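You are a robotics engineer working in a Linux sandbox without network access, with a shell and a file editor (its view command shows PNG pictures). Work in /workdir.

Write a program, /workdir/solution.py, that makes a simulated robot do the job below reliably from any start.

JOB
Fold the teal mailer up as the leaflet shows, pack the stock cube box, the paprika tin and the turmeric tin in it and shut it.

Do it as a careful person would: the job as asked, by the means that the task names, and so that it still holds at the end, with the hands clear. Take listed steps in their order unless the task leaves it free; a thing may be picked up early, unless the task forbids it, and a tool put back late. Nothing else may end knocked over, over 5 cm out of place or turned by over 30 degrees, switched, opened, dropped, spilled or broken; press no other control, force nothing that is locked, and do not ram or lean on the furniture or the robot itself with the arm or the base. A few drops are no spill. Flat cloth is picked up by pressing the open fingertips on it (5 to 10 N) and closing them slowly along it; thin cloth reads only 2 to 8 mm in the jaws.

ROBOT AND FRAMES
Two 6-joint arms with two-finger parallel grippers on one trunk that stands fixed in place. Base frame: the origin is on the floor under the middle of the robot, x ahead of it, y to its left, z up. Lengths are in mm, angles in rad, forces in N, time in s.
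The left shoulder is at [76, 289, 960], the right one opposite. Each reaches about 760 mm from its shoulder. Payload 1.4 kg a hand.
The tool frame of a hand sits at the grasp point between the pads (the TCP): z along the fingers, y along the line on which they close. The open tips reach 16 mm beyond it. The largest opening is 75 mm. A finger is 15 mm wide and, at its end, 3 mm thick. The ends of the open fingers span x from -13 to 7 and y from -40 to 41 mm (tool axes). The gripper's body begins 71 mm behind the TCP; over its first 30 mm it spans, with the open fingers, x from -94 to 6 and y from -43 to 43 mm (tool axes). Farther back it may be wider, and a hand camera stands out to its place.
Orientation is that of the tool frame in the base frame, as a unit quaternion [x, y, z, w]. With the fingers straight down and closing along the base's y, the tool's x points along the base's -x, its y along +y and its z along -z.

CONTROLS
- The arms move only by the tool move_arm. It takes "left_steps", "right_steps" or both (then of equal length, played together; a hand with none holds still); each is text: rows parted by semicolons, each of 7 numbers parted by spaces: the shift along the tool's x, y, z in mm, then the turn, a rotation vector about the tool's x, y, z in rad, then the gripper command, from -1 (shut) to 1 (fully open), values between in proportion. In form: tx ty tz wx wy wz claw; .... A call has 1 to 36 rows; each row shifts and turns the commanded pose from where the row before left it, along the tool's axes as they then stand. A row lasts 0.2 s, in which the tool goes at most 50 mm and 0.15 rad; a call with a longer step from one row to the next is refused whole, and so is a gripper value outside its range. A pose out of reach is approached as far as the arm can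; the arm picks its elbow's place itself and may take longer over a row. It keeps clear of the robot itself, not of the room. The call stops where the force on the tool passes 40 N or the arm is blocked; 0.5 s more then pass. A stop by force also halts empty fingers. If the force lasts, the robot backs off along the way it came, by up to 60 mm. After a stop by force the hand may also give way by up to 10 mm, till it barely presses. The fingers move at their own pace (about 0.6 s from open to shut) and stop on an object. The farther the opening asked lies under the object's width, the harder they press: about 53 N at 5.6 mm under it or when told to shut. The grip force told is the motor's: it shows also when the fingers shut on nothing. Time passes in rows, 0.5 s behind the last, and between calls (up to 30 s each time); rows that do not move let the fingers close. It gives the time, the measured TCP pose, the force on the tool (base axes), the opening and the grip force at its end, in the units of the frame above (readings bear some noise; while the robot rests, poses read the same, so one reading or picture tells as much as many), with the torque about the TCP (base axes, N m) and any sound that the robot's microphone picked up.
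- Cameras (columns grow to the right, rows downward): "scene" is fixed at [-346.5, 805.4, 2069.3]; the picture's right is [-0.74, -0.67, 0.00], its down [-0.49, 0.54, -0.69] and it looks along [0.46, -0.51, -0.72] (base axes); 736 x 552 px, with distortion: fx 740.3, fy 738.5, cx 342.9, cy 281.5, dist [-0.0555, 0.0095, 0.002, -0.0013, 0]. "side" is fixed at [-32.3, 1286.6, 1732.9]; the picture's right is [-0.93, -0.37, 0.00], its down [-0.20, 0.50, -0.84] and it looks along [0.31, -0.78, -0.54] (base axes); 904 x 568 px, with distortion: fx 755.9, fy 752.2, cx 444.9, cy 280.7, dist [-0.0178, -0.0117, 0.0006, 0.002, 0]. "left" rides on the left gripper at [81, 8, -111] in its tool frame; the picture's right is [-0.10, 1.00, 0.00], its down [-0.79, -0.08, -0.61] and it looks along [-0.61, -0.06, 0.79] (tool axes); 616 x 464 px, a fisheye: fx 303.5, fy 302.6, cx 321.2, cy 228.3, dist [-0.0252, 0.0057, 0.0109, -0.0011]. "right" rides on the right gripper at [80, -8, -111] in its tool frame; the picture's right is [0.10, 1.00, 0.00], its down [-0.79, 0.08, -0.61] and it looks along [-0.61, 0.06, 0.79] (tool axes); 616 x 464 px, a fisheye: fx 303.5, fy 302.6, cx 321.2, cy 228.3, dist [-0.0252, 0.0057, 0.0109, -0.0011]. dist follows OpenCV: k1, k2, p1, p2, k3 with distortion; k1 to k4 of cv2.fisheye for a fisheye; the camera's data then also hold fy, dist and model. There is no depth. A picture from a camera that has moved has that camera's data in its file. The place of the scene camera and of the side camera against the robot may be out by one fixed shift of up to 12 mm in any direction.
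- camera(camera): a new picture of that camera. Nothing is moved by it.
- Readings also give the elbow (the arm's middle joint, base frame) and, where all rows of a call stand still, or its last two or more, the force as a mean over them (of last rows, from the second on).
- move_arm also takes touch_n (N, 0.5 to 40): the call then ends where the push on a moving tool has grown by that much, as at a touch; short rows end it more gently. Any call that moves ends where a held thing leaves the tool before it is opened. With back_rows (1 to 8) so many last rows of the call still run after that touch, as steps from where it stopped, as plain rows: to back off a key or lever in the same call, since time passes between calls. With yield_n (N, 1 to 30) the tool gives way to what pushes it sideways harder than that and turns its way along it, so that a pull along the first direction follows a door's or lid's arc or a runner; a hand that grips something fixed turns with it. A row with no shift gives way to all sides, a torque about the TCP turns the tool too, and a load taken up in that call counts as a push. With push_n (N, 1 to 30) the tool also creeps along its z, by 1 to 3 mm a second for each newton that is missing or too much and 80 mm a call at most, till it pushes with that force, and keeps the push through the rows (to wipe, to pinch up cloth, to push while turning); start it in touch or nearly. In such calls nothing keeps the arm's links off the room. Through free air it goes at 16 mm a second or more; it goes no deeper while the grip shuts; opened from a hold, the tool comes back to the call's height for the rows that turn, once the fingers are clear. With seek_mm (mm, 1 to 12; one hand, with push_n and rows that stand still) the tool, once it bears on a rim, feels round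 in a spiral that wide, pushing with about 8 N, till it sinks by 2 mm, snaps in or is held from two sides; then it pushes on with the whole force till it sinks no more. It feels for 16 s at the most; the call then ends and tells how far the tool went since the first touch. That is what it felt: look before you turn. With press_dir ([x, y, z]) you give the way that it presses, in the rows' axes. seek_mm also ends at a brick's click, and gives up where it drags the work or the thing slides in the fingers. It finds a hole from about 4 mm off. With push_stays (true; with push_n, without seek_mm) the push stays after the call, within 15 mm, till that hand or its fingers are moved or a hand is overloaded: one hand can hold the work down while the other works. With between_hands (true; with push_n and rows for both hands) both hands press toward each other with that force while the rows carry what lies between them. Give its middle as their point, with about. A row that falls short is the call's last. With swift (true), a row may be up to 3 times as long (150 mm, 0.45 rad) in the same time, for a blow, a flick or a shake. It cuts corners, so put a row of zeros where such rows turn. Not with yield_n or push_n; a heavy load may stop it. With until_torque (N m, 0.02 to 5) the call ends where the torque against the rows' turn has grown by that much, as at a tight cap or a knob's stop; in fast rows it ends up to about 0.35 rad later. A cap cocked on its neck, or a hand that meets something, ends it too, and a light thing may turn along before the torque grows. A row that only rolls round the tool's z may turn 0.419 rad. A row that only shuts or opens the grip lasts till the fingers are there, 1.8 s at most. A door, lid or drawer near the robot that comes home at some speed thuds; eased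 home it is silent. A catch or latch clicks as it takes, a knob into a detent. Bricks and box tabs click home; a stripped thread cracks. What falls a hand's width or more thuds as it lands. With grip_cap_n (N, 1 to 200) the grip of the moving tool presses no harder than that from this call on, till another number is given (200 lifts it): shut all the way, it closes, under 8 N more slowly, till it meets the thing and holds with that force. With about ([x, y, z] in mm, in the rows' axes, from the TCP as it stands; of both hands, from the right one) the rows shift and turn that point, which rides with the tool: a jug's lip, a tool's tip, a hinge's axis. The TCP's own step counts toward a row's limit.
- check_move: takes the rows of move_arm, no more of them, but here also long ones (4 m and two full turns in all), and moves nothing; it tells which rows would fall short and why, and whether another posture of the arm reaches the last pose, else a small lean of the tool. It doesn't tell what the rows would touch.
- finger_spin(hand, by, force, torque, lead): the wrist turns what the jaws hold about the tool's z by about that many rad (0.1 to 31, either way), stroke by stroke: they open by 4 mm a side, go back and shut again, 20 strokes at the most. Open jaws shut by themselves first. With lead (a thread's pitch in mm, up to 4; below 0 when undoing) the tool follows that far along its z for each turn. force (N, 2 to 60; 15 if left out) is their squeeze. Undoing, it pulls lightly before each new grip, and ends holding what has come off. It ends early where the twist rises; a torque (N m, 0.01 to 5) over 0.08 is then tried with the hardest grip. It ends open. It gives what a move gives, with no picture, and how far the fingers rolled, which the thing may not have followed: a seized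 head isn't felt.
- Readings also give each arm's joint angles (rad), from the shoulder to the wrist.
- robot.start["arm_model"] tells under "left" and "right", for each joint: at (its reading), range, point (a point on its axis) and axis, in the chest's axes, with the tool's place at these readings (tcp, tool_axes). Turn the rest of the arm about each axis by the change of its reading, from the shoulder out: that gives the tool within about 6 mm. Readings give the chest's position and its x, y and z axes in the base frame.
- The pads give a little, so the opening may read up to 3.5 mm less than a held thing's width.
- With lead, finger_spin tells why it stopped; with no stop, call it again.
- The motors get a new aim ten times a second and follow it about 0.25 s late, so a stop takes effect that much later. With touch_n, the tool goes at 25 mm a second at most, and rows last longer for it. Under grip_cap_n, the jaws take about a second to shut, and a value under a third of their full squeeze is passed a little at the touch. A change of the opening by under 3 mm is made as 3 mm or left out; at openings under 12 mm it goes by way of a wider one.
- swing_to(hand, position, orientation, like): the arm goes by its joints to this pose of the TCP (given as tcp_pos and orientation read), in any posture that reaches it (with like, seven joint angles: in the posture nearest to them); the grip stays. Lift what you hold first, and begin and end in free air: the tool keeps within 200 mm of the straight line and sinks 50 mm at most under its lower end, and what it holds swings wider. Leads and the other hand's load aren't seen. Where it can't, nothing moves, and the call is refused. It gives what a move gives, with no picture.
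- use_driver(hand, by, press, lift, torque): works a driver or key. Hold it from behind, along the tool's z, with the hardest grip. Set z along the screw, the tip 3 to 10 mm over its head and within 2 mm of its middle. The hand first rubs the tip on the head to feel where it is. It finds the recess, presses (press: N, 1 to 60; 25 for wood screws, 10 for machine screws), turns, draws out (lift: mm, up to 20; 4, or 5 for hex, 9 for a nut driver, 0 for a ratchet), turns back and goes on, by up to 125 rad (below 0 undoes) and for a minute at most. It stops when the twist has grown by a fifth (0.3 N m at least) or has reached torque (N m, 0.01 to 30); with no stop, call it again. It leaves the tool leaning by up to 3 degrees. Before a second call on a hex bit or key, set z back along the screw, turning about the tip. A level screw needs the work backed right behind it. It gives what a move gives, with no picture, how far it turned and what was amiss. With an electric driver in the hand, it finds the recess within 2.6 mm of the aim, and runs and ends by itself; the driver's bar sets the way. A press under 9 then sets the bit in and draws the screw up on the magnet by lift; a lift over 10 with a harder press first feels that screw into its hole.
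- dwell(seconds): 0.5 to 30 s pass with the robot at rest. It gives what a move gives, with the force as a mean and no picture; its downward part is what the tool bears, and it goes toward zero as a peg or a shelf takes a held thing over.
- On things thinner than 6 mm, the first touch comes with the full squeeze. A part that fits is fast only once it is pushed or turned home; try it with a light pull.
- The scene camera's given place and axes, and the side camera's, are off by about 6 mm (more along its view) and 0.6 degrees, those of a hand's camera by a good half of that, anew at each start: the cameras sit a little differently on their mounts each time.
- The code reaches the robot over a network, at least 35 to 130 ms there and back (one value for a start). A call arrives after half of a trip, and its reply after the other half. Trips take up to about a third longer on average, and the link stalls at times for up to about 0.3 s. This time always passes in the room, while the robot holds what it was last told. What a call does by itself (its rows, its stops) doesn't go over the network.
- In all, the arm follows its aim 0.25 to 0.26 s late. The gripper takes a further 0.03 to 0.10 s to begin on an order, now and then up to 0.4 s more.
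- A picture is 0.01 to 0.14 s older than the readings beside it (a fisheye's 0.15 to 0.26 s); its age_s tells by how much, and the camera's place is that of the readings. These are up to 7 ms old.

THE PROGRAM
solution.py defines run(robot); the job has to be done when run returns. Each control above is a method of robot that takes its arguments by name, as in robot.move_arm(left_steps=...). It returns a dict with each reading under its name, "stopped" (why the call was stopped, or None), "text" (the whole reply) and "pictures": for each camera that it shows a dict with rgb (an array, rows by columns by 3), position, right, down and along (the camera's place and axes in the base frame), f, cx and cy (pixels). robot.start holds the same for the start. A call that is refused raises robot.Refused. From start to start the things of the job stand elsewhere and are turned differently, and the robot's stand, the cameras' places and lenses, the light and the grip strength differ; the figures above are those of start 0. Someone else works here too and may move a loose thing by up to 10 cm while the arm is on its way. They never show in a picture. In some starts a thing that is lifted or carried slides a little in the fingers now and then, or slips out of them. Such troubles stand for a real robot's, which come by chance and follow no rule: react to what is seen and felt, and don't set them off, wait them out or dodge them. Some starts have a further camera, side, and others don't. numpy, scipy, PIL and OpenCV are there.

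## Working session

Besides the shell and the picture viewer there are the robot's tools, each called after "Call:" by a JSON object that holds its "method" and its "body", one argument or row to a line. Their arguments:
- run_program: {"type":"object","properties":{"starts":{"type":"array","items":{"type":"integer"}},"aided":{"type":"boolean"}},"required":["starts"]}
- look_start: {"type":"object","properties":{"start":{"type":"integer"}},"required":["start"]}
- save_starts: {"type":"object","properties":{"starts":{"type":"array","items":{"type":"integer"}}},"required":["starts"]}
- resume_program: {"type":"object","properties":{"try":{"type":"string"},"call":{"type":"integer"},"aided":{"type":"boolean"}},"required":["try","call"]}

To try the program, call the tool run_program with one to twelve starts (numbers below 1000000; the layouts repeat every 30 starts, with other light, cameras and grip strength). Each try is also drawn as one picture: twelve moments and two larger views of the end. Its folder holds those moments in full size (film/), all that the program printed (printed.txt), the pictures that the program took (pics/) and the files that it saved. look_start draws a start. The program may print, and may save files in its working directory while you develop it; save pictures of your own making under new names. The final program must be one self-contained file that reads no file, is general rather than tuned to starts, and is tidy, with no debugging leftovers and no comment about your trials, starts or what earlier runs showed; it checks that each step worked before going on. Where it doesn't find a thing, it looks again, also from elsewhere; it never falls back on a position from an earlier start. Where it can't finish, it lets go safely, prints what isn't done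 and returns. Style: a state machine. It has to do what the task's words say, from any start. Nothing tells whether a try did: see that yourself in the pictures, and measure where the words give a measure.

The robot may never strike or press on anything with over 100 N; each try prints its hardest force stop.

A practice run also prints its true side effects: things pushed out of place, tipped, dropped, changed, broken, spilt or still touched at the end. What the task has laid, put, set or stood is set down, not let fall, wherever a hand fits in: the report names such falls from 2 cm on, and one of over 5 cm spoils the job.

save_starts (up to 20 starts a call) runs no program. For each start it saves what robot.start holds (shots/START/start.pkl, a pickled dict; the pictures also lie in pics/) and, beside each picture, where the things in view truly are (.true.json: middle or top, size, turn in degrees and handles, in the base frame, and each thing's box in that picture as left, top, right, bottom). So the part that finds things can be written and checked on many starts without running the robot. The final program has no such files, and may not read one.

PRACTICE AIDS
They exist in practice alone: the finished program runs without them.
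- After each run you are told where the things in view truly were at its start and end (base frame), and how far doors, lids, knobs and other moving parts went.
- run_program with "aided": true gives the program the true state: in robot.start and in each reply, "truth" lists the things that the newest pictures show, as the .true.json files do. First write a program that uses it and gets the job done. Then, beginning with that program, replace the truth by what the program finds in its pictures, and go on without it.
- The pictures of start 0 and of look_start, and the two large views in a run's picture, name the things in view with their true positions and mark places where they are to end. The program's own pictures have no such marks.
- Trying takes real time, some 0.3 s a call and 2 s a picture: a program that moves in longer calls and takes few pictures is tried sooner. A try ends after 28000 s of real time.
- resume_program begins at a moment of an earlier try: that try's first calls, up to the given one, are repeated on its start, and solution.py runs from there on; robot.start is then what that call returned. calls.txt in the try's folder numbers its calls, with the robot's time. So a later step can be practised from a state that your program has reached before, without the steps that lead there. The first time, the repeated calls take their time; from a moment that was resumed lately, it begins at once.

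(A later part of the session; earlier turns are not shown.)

```bash
cd /workdir; cat src/a_geom.py src/b_cam.py src/c_arm.py
```

```text
import re
from collections import Counter
from contextlib import suppress
from copy import copy
from enum import Enum
from functools import cached_property, lru_cache, partial
from itertools import accumulate, product

import numpy as np
import cv2
from scipy.ndimage import map_coordinates
from scipy.optimize import least_squares
from scipy.spatial import ConvexHull
from scipy.spatial.transform import Rotation


# ---------------------------------------------------------------- geometry

def vec(*values):
    return np.array(values, float)


def unit(v):
    return np.asarray(v, float) / np.linalg.norm(v)


def capped(v, size):
    return v * min(1.0, size / (np.linalg.norm(v) + 1e-9))


def turn(rotvec):
    return cv2.Rodrigues(np.asarray(rotvec, float))[0]


def rotvec(R):
    return Rotation.from_matrix(R).as_rotvec()


def rx(degrees):
    return turn([np.radians(degrees), 0, 0])


def ry(degrees):
    return turn([0, np.radians(degrees), 0])


def rz(degrees):
    return turn([0, 0, np.radians(degrees)])


def pose(R=None, p=(0, 0, 0)):
    T = np.eye(4)
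    if R is not None:
        T[:3, :3] = R
    T[:3, 3] = p
    return T


def nudge(x):
    """The pose made of a shift x[:3] and a rotation vector x[3:6]."""
    return pose(turn(x[3:6]), x[:3])


def inverse(T):
    return pose(T[:3, :3].T, -T[:3, :3].T @ T[:3, 3])


def carry(T, points):
    """Points moved by a pose, or by each of a stack of poses."""
    points = np.asarray(points, float)
    if T.ndim == 2:
        return points @ T[:3, :3].T + T[:3, 3]
    moved = np.atleast_2d(points) @ T[..., :3, :3].swapaxes(-1, -2) + T[..., None, :3, 3]
    return moved[..., 0, :] if points.ndim == 1 else moved


def blend(A, B, t):
    w = rotvec(A[:3, :3].T @ B[:3, :3])
    return pose(A[:3, :3] @ turn(w * t), A[:3, 3] * (1 - t) + B[:3, 3] * t)


def between(A, B, t):
    """The orientation part of the way from one to another."""
    return blend(pose(A), pose(B), float(np.clip(t, 0, 1)))[:3, :3]


def apart(A, B):
    """Distance in mm and angle in rad between two poses."""
    cosine = (np.trace(A[:3, :3].T @ B[:3, :3]) - 1) / 2
    return np.linalg.norm(A[:3, 3] - B[:3, 3]), np.arccos(np.clip(cosine, -1, 1))


def sind(degrees):
    return np.sin(np.radians(degrees))


def cosd(degrees):
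    return np.cos(np.radians(degrees))


# ---------------------------------------------------------------- kinematics

SIDE = {'left': 1, 'right': -1}
OTHER = {'left': 'right', 'right': 'left'}
DOWN = np.diag([-1.0, 1.0, -1.0])
TIP = vec(0, 0, 16)
LIMITS = np.array([[-2.583, 3.019], [-1.536, 2.059], [0.42, 3.054],
                   [-1.536, 1.536], [0.035, 3.107], [-2.059, 2.059]])
FRICTION = np.radians([0.22, 0.72, 0.42, 0.30, 0.38, 0.32])
STIFFNESS = vec(80, 80, 80, 40, 15, 15)
FLEX = np.radians([0.04, 0.04, 0.04, 0.3, 0.6, 0.6])


class Chain:
    """One arm as built: joint axes with all joints at zero, and both ways of solving it. Poses and joints may come in stacks."""

    def __init__(self, side):
        y = 300.0 * side
        self.side, self.most_give = side, 92.0
        self.shoulder = vec(60, y, 960)
        self.points = np.array([[60, y, 919], [80, y, 960], [80, y, 1224],
                                [20, y, 1469], [20, y, 1543], [20, y, 1543]])
        self.axes = np.array([[0, 0, -side], [0, 1, 0], [0, 1, 0],
                              [0, 1, 0], [-side, 0, 0], [0, 1, 0]], float)
        self.tool = pose(np.array([[1, 0, 0], [0, 0, -side], [0, side, 0]]),
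                         [64, y - 166.3 * side, 1543])
        self.twists = np.zeros((6, 4, 4))
        self.twists[:, :3, :3] = np.cross(np.eye(3), self.axes[:, None])
        self.twists[:, :3, 3] = np.cross(self.points, self.axes)

    def links(self, q):
        """How each link has moved from where it is with all joints at zero."""
        q = np.asarray(q).T[..., None, None]
        twists = self.twists if q.ndim == 3 else self.twists[:, None]
        return np.array(list(accumulate(np.eye(4) + np.sin(q) * twists + (1 - np.cos(q)) * (twists @ twists), np.matmul)))

    def forward(self, q):
        """The tool's pose, and a point on each joint's axis with its direction."""
        moved = self.links(q)
        R = np.moveaxis(moved, 0, -3)[..., :3, :]
        return (moved[5] @ self.tool, (R[..., :3] @ self.points[..., None])[..., 0] + R[..., 3],
                (R[..., :3] @ self.axes[..., None])[..., 0])

    def solve(self, T):
        """Joint angles for a tool pose; beyond reach the elbow comes out past its limit."""
        (x, y, z, _), upper, lower = T[..., :3, :].T, 264.0, 252.24
        wrist = (T[..., :3, 3] - self.shoulder).T - 44 * x - 166.3 * z
        heading = np.arctan2(wrist[1], wrist[0])
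        c, s = np.cos(heading), np.sin(heading)
        lean = np.arccos(np.clip(-self.side * (z[1] * c - z[0] * s), -1, 1))
        pitch = np.arctan2(z[0] * c + z[1] * s, z[2]) % (2 * np.pi)
        r, h = np.hypot(wrist[0], wrist[1]) - 20 - 74 * np.sin(pitch), wrist[2] - 74 * np.cos(pitch)
        cosine = (r * r + h * h - upper ** 2 - lower ** 2) / (2 * upper * lower)
        bend = np.arccos(np.clip(cosine, -1, 1)) + np.minimum(0, 1 - cosine)
        lift = np.arctan2(r, h) - np.arctan2(lower * np.sin(bend), upper + lower * np.cos(bend))
        elbow = bend + np.arctan2(60, 245)
        level = np.array([c * np.cos(pitch), s * np.cos(pitch), -np.sin(pitch)])
        roll = -self.side * np.arctan2(-(y * level).sum(0), (x * level).sum(0))
        return np.array([-self.side * heading, lift, elbow, pitch - lift - elbow, lean, roll]).T

    def load(self, q):
        """Roughly the torque of the arm's own weight on each joint, in N m."""
        T, points, axes = self.forward(q)
        masses = ((1, (points[1] + points[2]) / 2, 1.2), (2, (points[2] + points[3]) / 2, 0.9),
                  (3, points[4], 0.8), (5, carry(T, (-34, 0, -96)), 0.75))
        torque = np.zeros(6)
        for last, at, kg in masses:
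            arm = at - points[:last + 1]
            a = axes[:last + 1]
            torque[:last + 1] += 0.00981 * kg * (a[:, 1] * arm[:, 0] - a[:, 0] * arm[:, 1])
        return torque

    def torques(self, q, push):
        """Joint torques for a force at the fingertips, whose fourth entry tells how far off their middle it acts.
        They are held down to what the soft joints give without the arm counting as blocked."""
        T, points, axes = self.forward(q)
        tip = carry(T, TIP) + T[..., :3, 1] * push[..., 3:]
        levers = np.cross(axes, tip[..., None, :] - points)
        torque = (levers * push[..., None, :3]).sum(-1) / 1000
        give = np.linalg.norm((levers * (torque * (1 / STIFFNESS + FLEX))[..., None]).sum(-2), axis=-1, keepdims=True)
        return torque * self.most_give / np.maximum(give, self.most_give)


def leeway(q):
    """How far the nearest joint is from its limit, in rad."""
    return np.minimum(q - LIMITS[:, 0], LIMITS[:, 1] - q).min(-1)


# ---------------------------------------------------------------- cameras

MOUNTS = {'left': nudge(vec(80.4, 7.8, -111.1, -0.497, -0.547, 1.601)),
          'right': nudge(vec(80.3, -8.0, -111.0, -0.534, -0.484, 1.415))}
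CELL = 4.0
MAP = np.dstack(np.meshgrid(np.arange(80, 900, CELL), np.arange(-640, 680, CELL), indexing='ij'))


class View:
    """A picture with its lens and the pose of its camera."""

    def __init__(self, picture):
        self.rgb = np.asarray(picture['rgb'])
        self.focal = vec(picture['f'], picture.get('fy', picture['f']))
        self.centre = vec(picture['cx'], picture['cy'])
        self.dist = np.r_[picture.get('dist', []), np.zeros(5)][:5]
        self.fisheye = picture.get('model') == 'fisheye'
        u, _, vt = np.linalg.svd(np.array([picture[k] for k in ('right', 'down', 'along')], float).T)
        self.pose = pose(u @ vt, picture['position'])
        self.size = self.rgb.shape[1::-1]
        red, green, blue = self.rgb.astype(np.float32).transpose(2, 0, 1)
        self.light = (red + green + blue) / 3
        self.teal = (np.minimum(green, 1.15 * blue) - red) / (self.light + 10)
        self.tints = {name: np.clip((excess / (self.light + 10) - low) / (high - low), 0, 1) for name, excess, low, high in (
            ('stock cube box', green - np.maximum(red, blue), 0.04, 0.38), ('paprika tin', red - np.maximum(green, blue), 0.32, 0.95),
            ('turmeric tin', np.minimum(np.minimum(red, green) - blue, 1.5 * (green - 0.6 * blue) - 0.4 * red), 0.38, 0.7))}
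        self.hidden = cv2.dilate(np.float32((self.light < 45) & (self.teal < 0.15) & (sum(self.tints.values()) < 0.3)), None)

    @cached_property
    def features(self):
        """For each pixel how teal and how bright it is, and whether nothing hides it."""
        return cv2.GaussianBlur(np.dstack([self.teal, np.log(self.light + 10), 1 - self.hidden]), None, 0.7)

    @cached_property
    def votes(self):
        """At half size: 1 where the picture is teal, -1 where it is not, and 0 where it is hidden."""
        return cv2.pyrDown(np.clip(10 * self.teal - 2.2, -1, 1) * (1 - self.hidden))

    def lens(self, X):
        """Pixels of points given in the camera's own axes."""
        d = self.dist
        if self.fisheye:
            r = np.hypot(X[..., 0], X[..., 1]) + 1e-9
            angle = np.minimum(np.arctan2(r, X[..., 2]), 1.9)
            s = angle * angle
            flat = X[..., :2] * (angle * (1 + s * (d[0] + s * (d[1] + s * (d[2] + s * d[3])))) / r)[..., None]
        else:
            depth = np.maximum(X[..., 2], 1.0)
            a, b = X[..., 0] / depth, X[..., 1] / depth
            s = np.minimum(a * a + b * b, 2.0)
            k = 1 + s * (d[0] + s * (d[1] + s * d[4]))
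            flat = np.stack([a * k + 2 * d[2] * a * b + d[3] * (s + 2 * a * a),
                             b * k + 2 * d[3] * a * b + d[2] * (s + 2 * b * b)], -1)
        return flat * self.focal + self.centre

    def project(self, points, camera=None):
        camera = self.pose if camera is None else camera
        return self.lens((np.asarray(points, float) - camera[:3, 3]) @ camera[:3, :3])

    def hide(self, centres, radii):
        """Mark what some balls cover."""
        local = carry(inverse(self.pose), centres)
        for point, (x, y), radius in zip(local, self.lens(local), radii):
            if point[2] > 0:
                size = self.focal[0] * np.arcsin(min(1.0, radius / np.linalg.norm(point)))
                cv2.circle(self.hidden, (round(x), round(y)), round(size), 1.0, -1)

    def hide_solid(self, corners):
        outline = cv2.convexHull(np.int32(self.project(corners)))
        cv2.polylines(cv2.fillConvexPoly(self.hidden, outline, 1.0), [outline], True, 1.0, 9)

    def overhead(self, image, height):
        """An image of this view laid out on the map of the table, as if everything lay at one height."""
        pixels = self.project(np.dstack([MAP, np.full(MAP.shape[:2], height)])).astype(np.float32)
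        return cv2.remap(image, pixels, None, cv2.INTER_LINEAR)


def sample(image, pixels, outside=0.0):
    return map_coordinates(image, [pixels[..., 1], pixels[..., 0]], order=1, cval=outside)


def across(view, points, along, camera):
    """Pixels of points on edges, and the edges' unit normals in the picture."""
    pixels = view.project(points, camera)
    tangent = view.project(points + along, camera) - pixels
    normal = np.c_[-tangent[:, 1], tangent[:, 0]]
    return pixels, normal / (np.linalg.norm(normal, axis=1, keepdims=True) + 1e-9)


def find_steps(image, pixels, normals, reach):
    """Along each normal the strongest rise of the image: offset, height, and the values either side."""
    offsets = np.arange(-reach - 1.5, reach + 1.6, 0.25)
    line = sample(image, pixels[:, None] + offsets[None, :, None] * normals[:, None])
    rise = line[:, 12:] - line[:, :-12]
    best = rise.argmax(1)
    rows = np.arange(len(best))
    window = line[rows[:, None], best[:, None] + np.arange(13)]
    height = rise[rows, best] * (best > 0) * (best < rise.shape[1] - 1)
    share = np.clip((window - window[:, :1]) / np.maximum(height, 1e-6)[:, None], 0, 1)
    where = offsets[best] + 0.25 * (12.5 - share.sum(1))
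    return where, height, window[:, 0], window[:, -1]


FINGER_EDGES = (((-6.2, 37.5, 14.6), (-32.1, 37.5, -21.4), 14, -1),
                ((3.9, 37.5, 14.6), (-3.8, 37.5, 14.6), 5, -1),
                ((5.6, 41.3, 13.0), (5.6, 44.4, -4.4), 14, 1),
                ((5.6, 38.2, 14.6), (5.6, 39.5, 14.6), 3, 0))


def find_mount(view, nominal):
    """How a hand camera sits on its tool, from the outline of the open fingertips."""
    points, along, outward = [], [], []
    for side in (-1, 1):
        for a, b, count, facing in FINGER_EDGES:
            a, b = vec(*a) * (1, side, 1), vec(*b) * (1, side, 1)
            points += list(a + np.linspace(0.05, 0.95, count)[:, None] * (b - a))
            along += [unit(b - a)] * count
            outward += [facing * side] * count
    points, along, outward = np.array(points), np.array(along), np.array(outward)
    x, green = np.zeros(6), view.rgb[..., 1].astype(np.float32)
    for reach in (14, 7, 3, 2):
        pixels, normals = across(view, points, along, nominal @ nudge(x))
        normals *= np.where(outward != 0, np.sign(normals[:, 0] * outward), -np.sign(normals[:, 1]))[:, None]
        where, height, dark, _ = find_steps(np.log(green + 30), pixels, normals, reach)
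        if reach < 4:
            where = find_steps(green, pixels, normals, reach)[0]
        good = (height > 0.25) & (dark < np.log(140))
        seen = pixels + where[:, None] * normals

        def misfit(x):
            off = ((view.project(points, nominal @ nudge(x)) - seen) * normals).sum(1)
            return np.r_[off * good / 0.4, x[:3] / 3, x[3:] / 0.005]
        x = least_squares(misfit, x, loss='soft_l1').x
    return x if good.mean() > 0.6 else None


# ---------------------------------------------------------------- arms

ERROR_SIZE = np.r_[np.radians([1.0, 1.5, 1.5, 3, 3, 5]), [4, 4, 4], np.radians([0.5, 0.5, 0.5]),
                   np.radians([0.01, 0.1, 0.2, 0.4, 0.4, 0.1]), np.radians([0.08] * 6)]


class Trouble(Exception):
    """A step did not work out."""


class Arm:
    """One arm with its calibration. Poses are true poses; joint angles are the motors' readings."""

    def __init__(self, hand, reading):
        self.hand = hand
        self.chain = Chain(SIDE[hand])
        self.errors = np.zeros(len(ERROR_SIZE))
        self.mount = MOUNTS[hand]
        self.note(reading)
        self.rebase()
        self.claw = float(np.clip(self.width / 37.5 - 1, -1, 1))

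    def note(self, reading):
        self.read = pose(Rotation.from_quat(reading[self.hand + '_orientation']).as_matrix(),
                         reading[self.hand + '_tcp_pos'])
        self.q = np.delete(reading[self.hand + '_joint angles'], 2)
        self.width = reading[self.hand + '_gripper_width']
        self.force = vec(*reading[self.hand + '_ft_force'])

    def rebase(self):
        """Take the place where the arm stands for its command."""
        self.sent, self.aim = self.read, self.q.copy()
        self.lead, self.push, self.torque = np.zeros(6), np.zeros(4), np.zeros(6)

    def strain(self):
        """On which side of its play each joint lies, from -1 to 1."""
        return np.clip((self.chain.solve(self.sent) - self.q - self.torque / STIFFNESS) / (0.5 * FRICTION), -1, 1)

    def stand(self, errors):
        return pose(p=self.chain.shoulder) @ nudge(errors[6:12]) @ pose(p=-self.chain.shoulder)

    def true_pose(self, q, strain, errors=None, load=None):
        e = self.errors if errors is None else errors
        load = self.chain.load(q) if load is None else load
        return self.stand(e) @ self.chain.forward(q + e[:6] + e[12:18] * load + e[18:] * strain)[0]

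    def joints_for(self, T, sag=True):
        e = self.errors
        q = self.chain.solve(inverse(self.stand(e)) @ T) - e[:6]
        return q - e[12:18] * self.chain.load(q) if sag else q

    @property
    def now(self):
        return self.true_pose(self.q - FLEX * self.torque, self.strain())

    @property
    def meant(self):
        return self.true_pose(self.aim, np.zeros(6))

    def order(self, q, push):
        """The pose to command so that the joints come to q while the fingertips push with a force."""
        self.lead = np.clip(self.lead + (q - self.aim) / np.radians(0.12), -1, 1)
        self.aim, self.push = q, push
        self.torque = self.chain.torques(q, push)
        return self.chain.forward(q + (FRICTION - self.errors[18:]) * self.lead + self.torque * (1 / STIFFNESS + FLEX))[0]


class Step:
    """A waypoint: a tool pose, the force that the fingertips exert there, and the opening in mm."""

    def __init__(self, T, push=(0, 0, 0), width=None, offset=0.0, speed=None):
        self.T, self.push, self.width, self.speed = T, vec(*push, offset), width, speed

    def changed(self, shift=0.0, force=0.0):
        return Step(pose(self.T[:3, :3], self.T[:3, 3] + shift), self.push[:3] + force, self.width, self.push[3], self.speed)

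    def towards(self, other, t):
        push = self.push + t * (other.push - self.push)
        return Step(blend(self.T, other.T, t), push[:3], self.width + t * (other.width - self.width), push[3], other.speed)

    def tip(self, T=None):
        return carry(self.T if T is None else T, TIP + (0, self.push[3], 0))


class Body:
    """Both arms, moved along paths of true poses."""

    def __init__(self, robot):
        self.robot = robot
        self.reading = robot.start
        self.arms = {hand: Arm(hand, robot.start) for hand in SIDE}
        self.sounds, self.clicks = [], 0

    def __getitem__(self, hand):
        return self.arms[hand]

    def hear(self, reading):
        self.reading = reading
        for arm in self.arms.values():
            arm.note(reading)
        heard = [line for line in reading['text'].split('\n') if 'heard' in line]
        self.sounds += heard
        self.clicks += ' '.join(heard).count('click')

    def dwell(self, seconds):
        self.hear(self.robot.dwell(seconds=seconds))

    def play(self, rows, **options):
        """Play rows of (joints, push, claw) for one hand or both. Something slipping from the fingers does not end them."""
        orders = [{hand: (arm.order(*rows[hand][i][:2]), rows[hand][i][2]) if hand in rows else (arm.sent, arm.claw)
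                   for hand, arm in self.arms.items()} for i in range(len(next(iter(rows.values()))))]
        slips = 0
        while orders:
            text, left_after = {hand: [] for hand in SIDE}, []
            while len(left_after) < 36 and (not left_after or left_after[-1]):
                rest = left_after[-1] if left_after else orders
                gaps = [apart(self[hand].sent, T) for hand, (T, _) in rest[0].items()]
                parts = int(max(max(mm / 48, rad / 0.145) for mm, rad in gaps)) + 1
                for hand, (T, claw) in rest[0].items():
                    arm, T = self[hand], blend(self[hand].sent, T, 1 / parts)
                    D = inverse(arm.sent) @ T
                    text[hand].append(' '.join(f'{v:.5f}' for v in (*D[:3, 3], *rotvec(D[:3, :3]), claw)))
                    arm.sent, arm.claw = T, claw
                left_after.append(rest[parts == 1:])
            self.hear(self.robot.move_arm(**{hand + '_steps': ';'.join(text[hand]) for hand in SIDE}, **options))
            short = [line for line in self.reading['text'].split('\n') if 'out of reach' in line]
            stop = short[0] if short else self.reading['stopped']
            slipped = re.search(r'row (\d+).*left the tool', stop or '')
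            if slipped and slips < 5:
                slips, orders = slips + 1, ([orders] + left_after)[int(slipped[1]) - 1]
                for arm in self.arms.values():
                    arm.sent = arm.read
            elif stop:
                for hand, arm in self.arms.items():
                    if f'({hand} hand): the arm was blocked' in stop and arm.torque.any():
                        arm.chain.most_give = max(68.0, arm.chain.most_give - 8)
                    arm.rebase()
                raise Trouble(stop)
            else:
                orders = left_after[-1]

    def move(self, paths, speed=90, spin=0.6, by_joints=False, **options):
        """Take hands through lists of waypoints, in step with each other."""
        paths = {hand: [s if isinstance(s, Step) else Step(s) for s in (p if isinstance(p, list) else [p])]
                 for hand, p in paths.items()}
        rows = {hand: [] for hand in paths}
        last = {hand: (self[hand].meant, self[hand].aim, self[hand].push, self[hand].claw) for hand in paths}
        for i in range(max(map(len, paths.values()))):
            goals = {hand: path[min(i, len(path) - 1)] for hand, path in paths.items()}
            count = 1
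            for hand, goal in goals.items():
                mm, rad = apart(last[hand][0], goal.T)
                newton = np.linalg.norm((goal.push - last[hand][2])[:3])
                pace = goal.speed or speed
                count = max(count, int(np.ceil(max((mm + newton) / pace, rad / spin, newton / 15) / 0.2)) + 3 * by_joints)
            for hand, goal in goals.items():
                T, q, push, claw = last[hand]
                end = self[hand].joints_for(goal.T)
                shut = claw if goal.width is None else float(np.clip(goal.width / 37.5 - 1, -1, 1))
                for t in np.arange(1, count + 1) / count:
                    joints = q + (end - q) * t * t * (3 - 2 * t) if by_joints else self[hand].joints_for(blend(T, goal.T, t))
                    if leeway(joints) < min(0.0, leeway(q)):
                        raise Trouble(f'the {hand} hand cannot reach {np.round(goal.T[:3, 3])}')
                    rows[hand].append((joints, push + (goal.push - push) * t, claw + (shut - claw) * t))
                last[hand] = (goal.T, end, goal.push, shut)
        self.play(rows, **options)

    def look(self, camera):
        view = View(self.robot.camera(camera=camera)['pictures'][camera])
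        view.name = camera
        if camera in SIDE:
            arm = self[camera]
            view.q, view.strain, view.width = arm.q.copy(), arm.strain(), arm.width
            view.pose = arm.now @ arm.mount
        return view
```

```bash
cd /workdir; cat src/d_flat.py src/e_model.py src/f_room.py
```

```text
HALF_OUTLINE = [(-117, 10), (-117, 95), (-114.5, 95), (-112, 127), (-99, 150), (-66, 150), (-64, 148), (-64, 97),
                (-60, 97), (-60, 157), (-56, 157), (-53, 219), (53, 219), (56, 157), (60, 157), (60, 97), (64, 97),
                (64, 148), (66, 150), (99, 150), (112, 127), (114.5, 95), (117, 95), (117, 88), (121, 88),
                (125, 101), (135, 114), (150, 126), (167, 136), (207, 136), (224, 88), (232, 88), (232, 83), (265, 83), (277, 77), (283, 63)]
OUTLINE = np.array(HALF_OUTLINE + [(u, -v) for u, v in HALF_OUTLINE[::-1]], float)
CARD = 2.5
TABLE = 740.0


def outline_points():
    points, along = [], []
    for a, b in zip(OUTLINE[:-1], OUTLINE[1:]):
        length = np.linalg.norm(b - a)
        slit = max(abs(abs(a[0]) - 62), abs(abs(b[0]) - 62)) < 3
        if length > 22 and not slit:
            t = np.arange(3, length - 2, 4)[:, None] / length
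            points += list(a + t * (b - a))
            along += [(b - a) / length] * len(t)
    count = len(points)
    return np.c_[points, np.full(count, CARD)], np.c_[along, np.zeros(count)]


def find_blank(views, yaws=range(-180, 180, 4)):
    """The place where the flat blank's shape fits the teal in some pictures best, and the share of it that is seen there."""
    teal = np.max([view.overhead(np.clip(5 * view.teal - 0.75, 0, 1), TABLE) for view in views], 0)
    seen = np.max([view.overhead(np.float32(view.light > 50), TABLE) for view in views], 0)
    found, half = [], 80
    for yaw in yaws:
        shape = np.zeros((2 * half + 1,) * 2, np.float32)
        cv2.fillPoly(shape, [np.int32(np.round((OUTLINE @ rz(yaw)[:2, :2].T)[:, ::-1] / CELL + half))], 1.0)
        score = cv2.filter2D(2 * teal - seen, -1, 2 * shape - cv2.dilate(shape, np.ones((13, 13))), borderType=cv2.BORDER_CONSTANT)
        found.append((score.max() / shape.sum(), *MAP.reshape(-1, 2)[score.argmax()], yaw))
    share, *place = max(found)
    return vec(*place), share


def camera_over_blank(view, camera, reaches=(30, 18, 9, 4, 2, 2)):
    """Refine a camera's pose in the flat blank's frame. Gives the pose, its weight and the count of edge points."""
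    points, along = outline_points()
    x = np.zeros(6)
    for reach in reaches:
        guess = camera @ nudge(x)
        pixels, normals = across(view, points, along, guess)
        inward = view.project(points - np.cross((0, 0, 1), along), guess) - pixels
        normals *= np.sign((inward * normals).sum(1))[:, None]
        where, height, _, _ = find_steps(view.teal, pixels, normals, reach)
        seen = pixels + where[:, None] * normals
        good = (height > 0.12) & (sample(view.light, seen - 3 * normals) > 0.9 * sample(view.light, seen + 3 * normals))
        if good.sum() < 30:
            return camera, None, 0

        def misfit(x):
            off = ((view.project(points[good], camera @ nudge(x)) - seen[good]) * normals[good]).sum(1)
            return np.r_[off, x[:3] / 30, x[3:] / 0.2]
        fit = least_squares(misfit, x, loss='cauchy', f_scale=max(0.6, reach / 5))
        x = fit.x
    spread = np.linalg.inv(fit.jac.T @ fit.jac) * 0.5 ** 2 + np.diag([0.3 ** 2] * 3 + [0.002 ** 2] * 3)
    return camera @ nudge(x), np.linalg.cholesky(np.linalg.inv(spread)).T, int((abs(fit.fun[:-6]) < 0.8).sum())


def frame_of(place):
    return pose(rz(place[2]), (place[0], place[1], TABLE))


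def calibrate(body, shots, place):
    """Fit both arms' errors and the blank's place to pictures of the flat blank."""
    size = len(ERROR_SIZE)
    loads = [body[view.name].chain.load(view.q) for view, _, _ in shots]

    def misfit(x):
        blank, out = frame_of(place + x[:3]), [x[3:], x[:3] / 100]
        for (view, camera, weight), load in zip(shots, loads):
            arm = body[view.name]
            errors = (x[3:3 + size] if view.name == 'left' else x[3 + size:]) * ERROR_SIZE
            D = inverse(blank @ camera) @ arm.true_pose(view.q, view.strain, errors, load) @ arm.mount
            out.append(weight @ np.r_[D[:3, 3], cv2.Rodrigues(D[:3, :3])[0].ravel()])
        return np.concatenate(out)
    fit = least_squares(misfit, np.zeros(3 + 2 * size), loss='soft_l1', f_scale=2.0, max_nfev=15)
    fit = least_squares(misfit, fit.x, loss='cauchy', f_scale=2.5, max_nfev=10)
    body['left'].errors = fit.x[3:3 + size] * ERROR_SIZE
    body['right'].errors = fit.x[3 + size:] * ERROR_SIZE
    return place + fit.x[:3], np.linalg.norm(fit.fun[3 + 2 * size:].reshape(-1, 6), axis=1)


# ---------------------------------------------------------------- the mailer

def mirror(points):
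    return [(u, -v) for u, v in points[::-1]]


def cut_panels():
    """Name: parent, hinge and outline of each panel in the flat blank (u to the lid, v to the left)."""
    panels = {}

    def add(name, parent, origin, heading, outline):
        panels[name] = (parent, pose(rz(heading), (*origin, 1.5)), np.array(outline, float))

    for name, parent, u, half in (
            ('floor', None, 0, [(-59, 98.2), (59, 98.2)]),
            ('front', 'floor', -59, [(-107, 3), (-110, 7), (-117, 10), (-117, 95), (-59, 95)]),
            ('back', 'floor', 59, [(59, 95), (117, 95)]),
            ('lid', 'back', 117, [(117, 88), (231.5, 88)]),
            ('flap', 'lid', 231.5, [(231.5, 83), (265, 83), (277, 77), (283, 63)])):
        add(name, parent, (u, 0), 180 * (u < 0), half + mirror(half))
    ear = [(64, 95), (64, 148), (66, 150), (99, 150), (112, 127), (114.5, 95)]
    for name, parent, v, outline in (
            ('front ear', 'front', 95, [(-u, v) for u, v in ear[::-1]]),
            ('back ear', 'back', 95, ear),
            ('outer', 'floor', 98.2, [(-60, 98.2), (-60, 156.3), (60, 156.3), (60, 98.2)]),
            ('top', 'outer', 156.3, [(-57, 156.3), (-56, 163.2), (56, 163.2), (57, 156.3)]),
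            ('inner', 'top', 163.2, [(-56, 163.2), (-53, 219), (53, 219), (56, 163.2)]),
            ('wing', 'lid', 87, [(121, 87), (125, 101), (135, 114), (150, 126), (167, 136), (207, 136), (224, 87)])):
        for hand, s in SIDE.items():
            add(f'{hand} {name}', parent if parent in panels else f'{hand} {parent}', (0, s * v), 90 * s,
                outline if s > 0 else mirror(outline))
    return panels


PANELS = cut_panels()


@lru_cache(4096)
def creased(name, angle):
    """How a panel is moved against its parent when their crease is folded by an angle."""
    hinge = PANELS[name][1]
    return hinge @ pose(ry(-angle)) @ inverse(hinge)


def rim(outline, spacing):
    """Points round an outline, with the direction of the edge at each."""
    points, along = [], []
    for a, b in zip(outline, np.roll(outline, -1, 0)):
        count = int(np.ceil(np.linalg.norm(b - a) / spacing))
        points += list(a + np.arange(count)[:, None] / count * (b - a))
        along += [unit(b - a)] * count
    return np.array(points), np.array(along)


def cover(outline, height):
    """Points on an outline and spread over its inside."""
    low, high = outline.min(0), outline.max(0)
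    grid = [(u, v) for u in np.arange(low[0] + 9, high[0], 13) for v in np.arange(low[1] + 9, high[1], 13)
            if cv2.pointPolygonTest(outline.astype(np.float32), (float(u), float(v)), True) > 4]
    points = np.vstack([rim(outline, 6)[0], np.reshape(grid, (-1, 2))])
    return np.c_[points, np.full(len(points), height)]


COVERS = {name: cover(panel[2], 1.5) for name, panel in PANELS.items()}


class Mailer:
    """Where the mailer is (x, y, yaw in degrees) and how far each panel is folded."""

    def __init__(self, place, angles=None, yielding=(), raised=np.eye(4)):
        self.place, self.yielding, self.raised = vec(*place), yielding, raised
        self.angles = dict(angles or dict.fromkeys(PANELS, 0.0))
        self.frame = frame_of(self.place) @ raised
        self.folds, self.variants, self.berth = {None: self.frame}, {}, None

    def variant(self, place, changes, yielding, raised):
        key = (tuple(place), tuple(changes.items()), yielding, raised.tobytes())
        if key not in self.variants:
            self.variants[key] = Mailer(place, {**self.angles, **changes}, yielding, raised)
        return self.variants[key]

    def bent(self, changes, yielding=()):
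        """The same mailer with other angles; yielding panels are ones that a finger may push aside."""
        return self.variant(self.place, changes, yielding, self.raised)

    def moved(self, place, lift=0.0):
        return self.variant(place, {}, self.yielding, pose(p=(0, 0, lift)))

    def tipped(self, name, angle):
        """The same mailer tipped up about a crease of its floor, with the panel beyond it left on the table."""
        hinge = PANELS[name][1]
        return self.variant(self.place, {name: angle}, ('flap',), hinge @ pose(ry(angle)) @ inverse(hinge))

    def fold(self, name):
        """The pose that takes a panel from the flat blank to where it is in the room."""
        if name not in self.folds:
            self.folds[name] = self.fold(PANELS[name][0]) @ creased(name, self.angles[name])
        return self.folds[name]

    def spot(self, name, u, v, w=0.0):
        """A point of a panel: w is 0 on its outer face and 3 on its inner face."""
        return carry(self.fold(name), (u, v, w))

    def inward(self, name):
        return self.fold(name)[:3, 2]

    def way(self, u, v, w):
        return self.frame[:3, :3] @ vec(u, v, w)

    def holds(self, point):
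        u, v, w = carry(inverse(self.frame), point)
        return abs(u) < 52 and abs(v) < 85 and w < 55

    @cached_property
    def cloud(self):
        return np.vstack([carry(self.fold(name), COVERS[name]) for name in PANELS if name not in self.yielding])

    @cached_property
    def tall(self):
        return self.cloud[::3][self.cloud[::3, 2] > TABLE + 45]


# ---------------------------------------------------------------- keeping clear

def block(xs, ys, zs):
    return list(product(xs, ys, zs))


def faces(corners):
    return np.unique(ConvexHull(corners).equations.round(4), axis=0)


FINGERTIP = np.array(block((-5, 6), (0, 3), (16,)), float)
FINGER = np.vstack([FINGERTIP, block((-33, 6), (0, 10), (-21,)), block((-75, 6), (0, 26), (-62,)), block((-75, 6), (0, 26), (-71,))])
WEDGE = 37.0
PALM = np.array(block((-94, -60, -27, 6), (-43, 0, 43), (-56, -101)), float)
CAMERA = np.array(block((74, 102), (-20, 0, 20), (-95, -138)) + block((0,), (-8, 8), (-117, -130)), float)
SOLIDS = [faces(FINGER), faces(PALM), faces(CAMERA)]
FINGER_SKIN = np.vstack([FINGER[k:k + 4] + t * (FINGER[k + 4:k + 8] - FINGER[k:k + 4]) for k in (0, 4) for t in (0.25, 0.5, 0.75, 1)])
FINGER_BALLS = np.array([(4, 1, 18, 5), (5, 10, -21, 5), (-33, 10, -17, 5), (-4, 27, -62, 5),
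                         (-62, 17, -47, 6), (-93, 18, -58, 5)], float)
HAND_BALLS = np.array([(x, s * y, z, r) for s in (-1, 1) for x, y, z, r in
                       ((1, 38, -80, 4), (-93, 32, -79, 7), (-40, 42, -89, 6), (-22, 12, -86, 26), (-66, 12, -86, 26))]
                      + [(90, 0, -126, 18), (86, 0, -102, 9), (48, 0, -123, 9), (17, 0, -124, 8),
                         (-45, 0, -122, 32), (-45, 0, -157, 32)], float)
WRIST_BALLS = np.array([(17, 7, 1538, 41), (-46, 1, 1541, 36), (13, 0, 1482, 47)], float)
FOREARM_BALLS = np.array([(15, -6, 1467, 44), (31, -3, 1422, 28), (28, 0, 1390, 30), (28, 0, 1360, 31),
                          (33, -10, 1310, 34), (38, -30, 1266, 40)], float)
UPPER_BALLS = np.array([(80, 0, 960, 48), (78, 0, 1011, 48), (80, 4, 1075, 48), (86, 4, 1132, 47), (75, 28, 1237, 88)], float)
RADII = np.concatenate([b[:, 3] for b in (UPPER_BALLS, FINGER_BALLS, FINGER_BALLS, HAND_BALLS, WRIST_BALLS, FOREARM_BALLS)])
TRUNK_FRONT, TRUNK_HIGH = 161.0, 867.0
CLEARANCE = vec(2, 16, 14, 16, 18, 18, 14, 8)
EXCUSED, REGAINED = vec(0.5, 0.5, 0.5, 0.1, 0.05, 0.05, 0.5, 0.5), vec(30, 30, 30, 40, 50, 50, 30, 30)


def on_hand(T, width, finger, body):
    """Points of both fingers and of the hand's body, for a stack of poses and openings."""
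    local = np.vstack([finger, finger * (1, -1, 1), body])
    side = np.r_[np.ones(len(finger)), -np.ones(len(finger)), np.zeros(len(body))]
    return carry(T, local) + (width[:, None] * side / 2)[..., None] * T[:, None, :3, 1]


def balls(chain, q, width):
    """Centres of the balls that stand for an arm and its hand, for a stack of joint angles and openings."""
    moved = chain.links(q)
    upper, wrist, forearm = (carry(moved[link], (part[:, :3] + (0, 300, 0)) * (1, chain.side, 1))
                             for link, part in ((1, UPPER_BALLS), (3, WRIST_BALLS), (2, FOREARM_BALLS)))
    return np.concatenate([upper, on_hand(moved[5] @ chain.tool, width, FINGER_BALLS[:, :3], HAND_BALLS[:, :3]), wrist, forearm], 1)


def distances(a, b):
    squares = (a * a).sum(-1)[..., None] + (b * b).sum(-1)[..., None, :] - 2 * a @ b.swapaxes(-1, -2)
    return np.sqrt(np.maximum(squares, 0))


def gap_between(a, b):
    """The distance of two arms. The robot's guard keeps well away from the elbows."""
    radii = np.r_[RADII[:-1], 105]
    return (distances(a, b) - radii[:, None] - radii).min((-1, -2))


def gap_to_points(T, width, points, ease):
    """The hand's distance from points; near the fingertips, which are meant to touch, it counts as more."""
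    P = T[:3, :3].T @ (points - T[:3, 3]).T
    P = P[:, (np.abs(P[1]) < 85) & (np.abs(P[0]) < 125) & (P[2] < 40) & (P[2] > -165)]
    if not P.size:
        return 25.0
    Q = np.array([P[0], np.abs(P[1]) - width / 2, P[2]])
    gaps = [(F[:, :3] @ X + F[:, 3:]).max(0) for X, F in zip((Q, P, P), SOLIDS)]
    gaps[0] += np.maximum(0, ease * (1 - np.sqrt(Q[0] ** 2 + Q[1] ** 2 + (Q[2] - TIP[2]) ** 2) / 32))
    return min(g.min() for g in gaps)


def outside(a, b):
    """Signed distance from a square corner, given the distances from its two sides."""
    return np.hypot(np.maximum(a, 0), np.maximum(b, 0)) + np.minimum(np.maximum(a, b), 0)


def gap_to_trunk(centres):
    """An arm's distance from the trunk, from the mast on it, and from its own upper arm."""
    x, y, z = np.moveaxis(centres, -1, 0)
    trunk = (np.minimum(outside(x - TRUNK_FRONT, z - TRUNK_HIGH) - 4, np.hypot(x + 25, y) - 30) - RADII).min(-1)
    own = distances(centres[..., :5, :], centres[..., 5:33, :]) - RADII[:5, None] - RADII[5:33]
    return np.minimum(trunk, own.min((-1, -2)) - 5)


def gap_to_limits(q):
    """An arm's margin from its joints' limits and from its full stretch, in mm. Passing them counts fourfold."""
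    bend = q[..., 2] - 0.24
    gap = np.minimum(120 * leeway(q), 64.5 * bend * np.where(bend > 0, bend, 2) - 3)
    return np.minimum(gap, 4 * gap)


def strangeness(x):
    """The misfit of a value that lies x spreads from the usual."""
    return x * np.sqrt(0.25 + x * x / 4)


class Blocked(Trouble):
    """A hand finds no way to a place."""


class Thing:
    """An upright prism: the pose of its middle, its half sizes, and a radius by which its outline is rounded out."""

    def __init__(self, T, half, radius=0.0):
        self.T, self.half, self.radius = T, vec(*half), radius

    def at(self, T):
        return Thing(T, self.half, self.radius)

    def gap_in_plan(self, points):
        d = np.abs((points[..., :2] - self.T[:2, 3]) @ self.T[:2, :2]) - self.half[:2]
        return outside(d[..., 0], d[..., 1]) - self.radius

    def gap(self, points):
        return outside(self.gap_in_plan(points), np.abs(points[..., 2] - self.T[2, 3]) - self.half[2])


class Room:
    """What the arms have to keep clear of: the leaflet beyond far, the table from its edge on, and the things on it."""

    def __init__(self, body):
        self.body = body
        self.edge, self.far = 0.0, 900.0
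        self.board, self.goods, self.in_hand = None, {}, None

    @property
    def things(self):
        return [thing for name, thing in (('board', self.board), *self.goods.items()) if thing and name != self.in_hand]

    def gaps(self, hand, T, q, width, mailers, ease):
        """For a stack of poses the margins in mm (joint limits, trunk, leaflet, table, mailer, things), and the arm's balls."""
        centres = balls(self.body[hand].chain, q, width)
        card = [min(gap_to_points(T[k], width[k], m.cloud, ease) - 1.5, (distances(centres[k, -11:], m.tall) - RADII[-11:, None]).min(initial=25))
                for k, m in enumerate(mailers)]
        skin = on_hand(T, width, np.vstack([FINGERTIP, FINGER_SKIN]), np.vstack([PALM, CAMERA]))
        things = np.min([thing.gap(skin).min(1) for thing in self.things] + [np.full(len(T), 25.0)], 0)
        leaflet = (self.far + 0.4 * (centres[..., 2] - TABLE) - centres[..., 0] - RADII).min(1) + 5
        table = on_hand(T, width, FINGER[4:], np.vstack([PALM, CAMERA]))[..., 2].min(1) - TABLE - 3
        return np.c_[gap_to_limits(q), gap_to_trunk(centres), leaflet, table, card, things], centres

    def ordered(self, hand, steps):
        """The arm's balls at the poses that are commanded for steps, which is what the robot's own guard goes by."""
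        arm = self.body[hand]
        q = arm.joints_for(np.array([step.T for step in steps]), False)
        q = q + arm.chain.torques(q, np.array([step.push for step in steps])) * (1 / STIFFNESS + FLEX)
        return balls(arm.chain, q, np.array([step.width for step in steps]))

    def standing(self, hand):
        """The balls of an arm at rest: where it is, and where it is commanded to be."""
        arm = self.body[hand]
        return balls(arm.chain, np.array([arm.aim, arm.chain.solve(arm.sent)]), np.full(2, arm.width))

    def berth(self, mailer):
        """How well the mailer lies: on the table, and clear of the leaflet and of the board."""
        if mailer.berth is None:
            points = mailer.bent({}).cloud[::2]
            low = points[points[:, 2] < TABLE + 45]
            mailer.berth = min(mailer.place[0] - self.edge - 20, self.far + 8 - points[:, 0].max(),
                               mailer.place[1] - self.board.T[1, 3] - 60, self.board.gap_in_plan(low).min() - 8)
        return mailer.berth

    def margins(self, moments):
        """A row of margins for each moment, which is a mailer and the steps that one hand or both are at."""
        out, both, arms = np.full((len(moments), 16), 25.0), [len(steps) == 2 for _, steps in moments], []
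        for column, hand in zip((0, 7), SIDE):
            rows = [k for k, (_, steps) in enumerate(moments) if hand in steps]
            if rows:
                steps = [moments[k][1][hand] for k in rows]
                T, width = np.array([step.T for step in steps]), np.array([step.width for step in steps])
                gaps, centres = self.gaps(hand, T, self.body[hand].joints_for(T, False), width, [moments[k][0] for k in rows], 20.0)
                orders, tips = self.ordered(hand, steps), carry(T, TIP)
                gaps[:, 1] = np.minimum(gaps[:, 1], gap_to_trunk(orders))
                pressing = (np.array([step.push[2] for step in steps]) < -4) & (tips[:, 2] < TABLE + 15)
                out[rows, column:column + 7] = np.c_[gaps, np.where(pressing, tips[:, 0] - self.edge - 4, 25)]
                arms.append(np.array([centres, orders])[:, np.take(both, rows)])
        if any(both):
            out[both, 14] = gap_between(*arms).min(0) - 8
        out[:, 15] = [self.berth(mailer) for mailer, _ in moments]
        return out

    def best(self, build, free, first=None, tries=4, enough=5.0):
        """Choose free values, given as (usual, spread), so that the moments built from them keep clear.
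        Gives a cost, the hands' least margin and the values."""
        (usual, spread), rng = np.array(list(free.values()), float).T, np.random.default_rng(0)

        def tried(x):
            margins = self.margins(list(build(dict(zip(free, usual + spread * x)))))
            tight = np.maximum(0, 14 - margins.ravel()) / 7
            misfit = np.r_[strangeness(x), tight * (0.25 + 0.5 * tight) * (4 / (3 + len(margins))) ** 0.5]
            return misfit @ misfit, margins[:, :-1].min(), x, misfit

        def descend(x):
            now, damping, stalls = tried(x), 0.3, 0
            while now[0] > 0.3 and stalls < 2:
                before, _, x, misfit = now
                steps = rng.choice((-0.08, 0.08), len(x))
                slopes = np.array([tried(x + dx)[3] - misfit for dx in np.diag(steps)]) / steps[:, None]
                for _ in range(4):
                    trial = tried(x - capped(np.linalg.solve(slopes @ slopes.T + damping * np.eye(len(x)), slopes @ misfit), 1.5))
                    if trial[0] < before:
                        now, damping = trial, damping / 2.5
                        break
                    damping = min(5 * damping, 100)
                stalls += now[0] > 0.96 * before
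            return now
        found = descend(([(first or {}).get(key, value[0]) for key, value in free.items()] - usual) / spread)
        for _ in range(tries - 1):
            if found[0] > enough:
                found = min(found, descend(0.6 * found[2] + 0.7 * rng.normal(size=len(free))), key=lambda end: end[0])
        return found[0], found[1], dict(zip(free, usual + spread * found[2]))

    def route(self, hand, goal, width, mailer, load=0.0):
        """Poses by which a hand, with a load of some radius, gets to a goal by its joints: trees grow from both ends till they meet."""
        arm, other, rng = self.body[hand], self.standing(OTHER[hand]), np.random.default_rng(0)
        ends = np.array([arm.aim, arm.joints_for(goal)])
        sag = [end - arm.joints_for(arm.true_pose(end, np.zeros(6)), False) for end in ends]

        def placed(q):
            return arm.true_pose(q, np.zeros(6))

        def margins(q):
            T, found = arm.stand(arm.errors) @ arm.chain.forward(q + arm.errors[:6] - np.mean(sag, 0))[0], []
            for opening in {round(width / 4) * 4, round(arm.width / 4) * 4}:
                gaps, centres = self.gaps(hand, T, q, np.full(len(q), opening), [mailer] * len(q), 0.0)
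                if load:
                    gaps[:, 4] = np.minimum(gaps[:, 4], distances(T[:, :3, 3], mailer.cloud).min(1) - load)
                    gaps[:, 5] = np.min([gaps[:, 5]] + [thing.gap(T[:, :3, 3]) - load for thing in self.things], 0)
                found.append(np.c_[gaps, gap_between(centres[:, None], other) - 6])
            return np.min(found, 0)
        at_ends = margins(ends) - 2

        def reach(a, b):
            count = 1 + int(np.abs(b - a).max() / 0.05)
            for first in range(0, count, 12):
                q = a + (b - a) * np.arange(first + 1, min(first + 12, count) + 1)[:, None] / count
                eased = [least + REGAINED * np.maximum(0, np.abs(q - end).max(1)[:, None] - EXCUSED) for end, least in zip(ends, at_ends)]
                blocked = (margins(q) < np.minimum(CLEARANCE, np.minimum(*eased))).any(1)
                if blocked.any():
                    return (first + blocked.argmax()) / count
            return 1.0
        trees, path = ([[ends[0]]], [[ends[1]]]), list(ends) if reach(*ends) == 1 else None
        for attempt in range(0 if path else 900):
            k = attempt % 2
            branch = trees[k][int(len(trees[k]) * rng.random() ** 0.6)]
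            T = placed(branch[-1])
            R = between(T[:3, :3], placed(ends[1 - k])[:3, :3], rng.uniform(-0.5, 0.6))
            q = arm.joints_for(pose(R, T[:3, 3] + rng.normal(size=3) * 70 + (0, 40 * SIDE[hand], 40)))
            if len(branch) == 1 and attempt % 6 < 4:
                q = arm.joints_for(pose(T[:3, :3], T[:3, 3] + rng.normal(size=3) * 15 + rng.random(2) @ [-90 * T[:3, 2], (0, 0, 90)]))
            q = branch[-1] + reach(branch[-1], q) * (q - branch[-1])
            if np.abs(q - branch[-1]).max() > 0.08:
                trees[k].append(branch + [q])
                near = min(trees[1 - k], key=lambda way: np.linalg.norm(way[-1] - q))
                if reach(q, near[-1]) == 1:
                    path = (branch + [q] + near[::-1])[::1 - 2 * k]
                    break
        if path is None:
            raise Blocked(f'no clear way for the {hand} hand')
        vias, i = [], 0
        while i < len(path) - 1:
            i = next(n for n in range(len(path) - 1, i, -1) if n == i + 1 or reach(path[i], path[n]) == 1)
            vias.append(placed(path[i]))
        return vias[:-1] + [goal]
```

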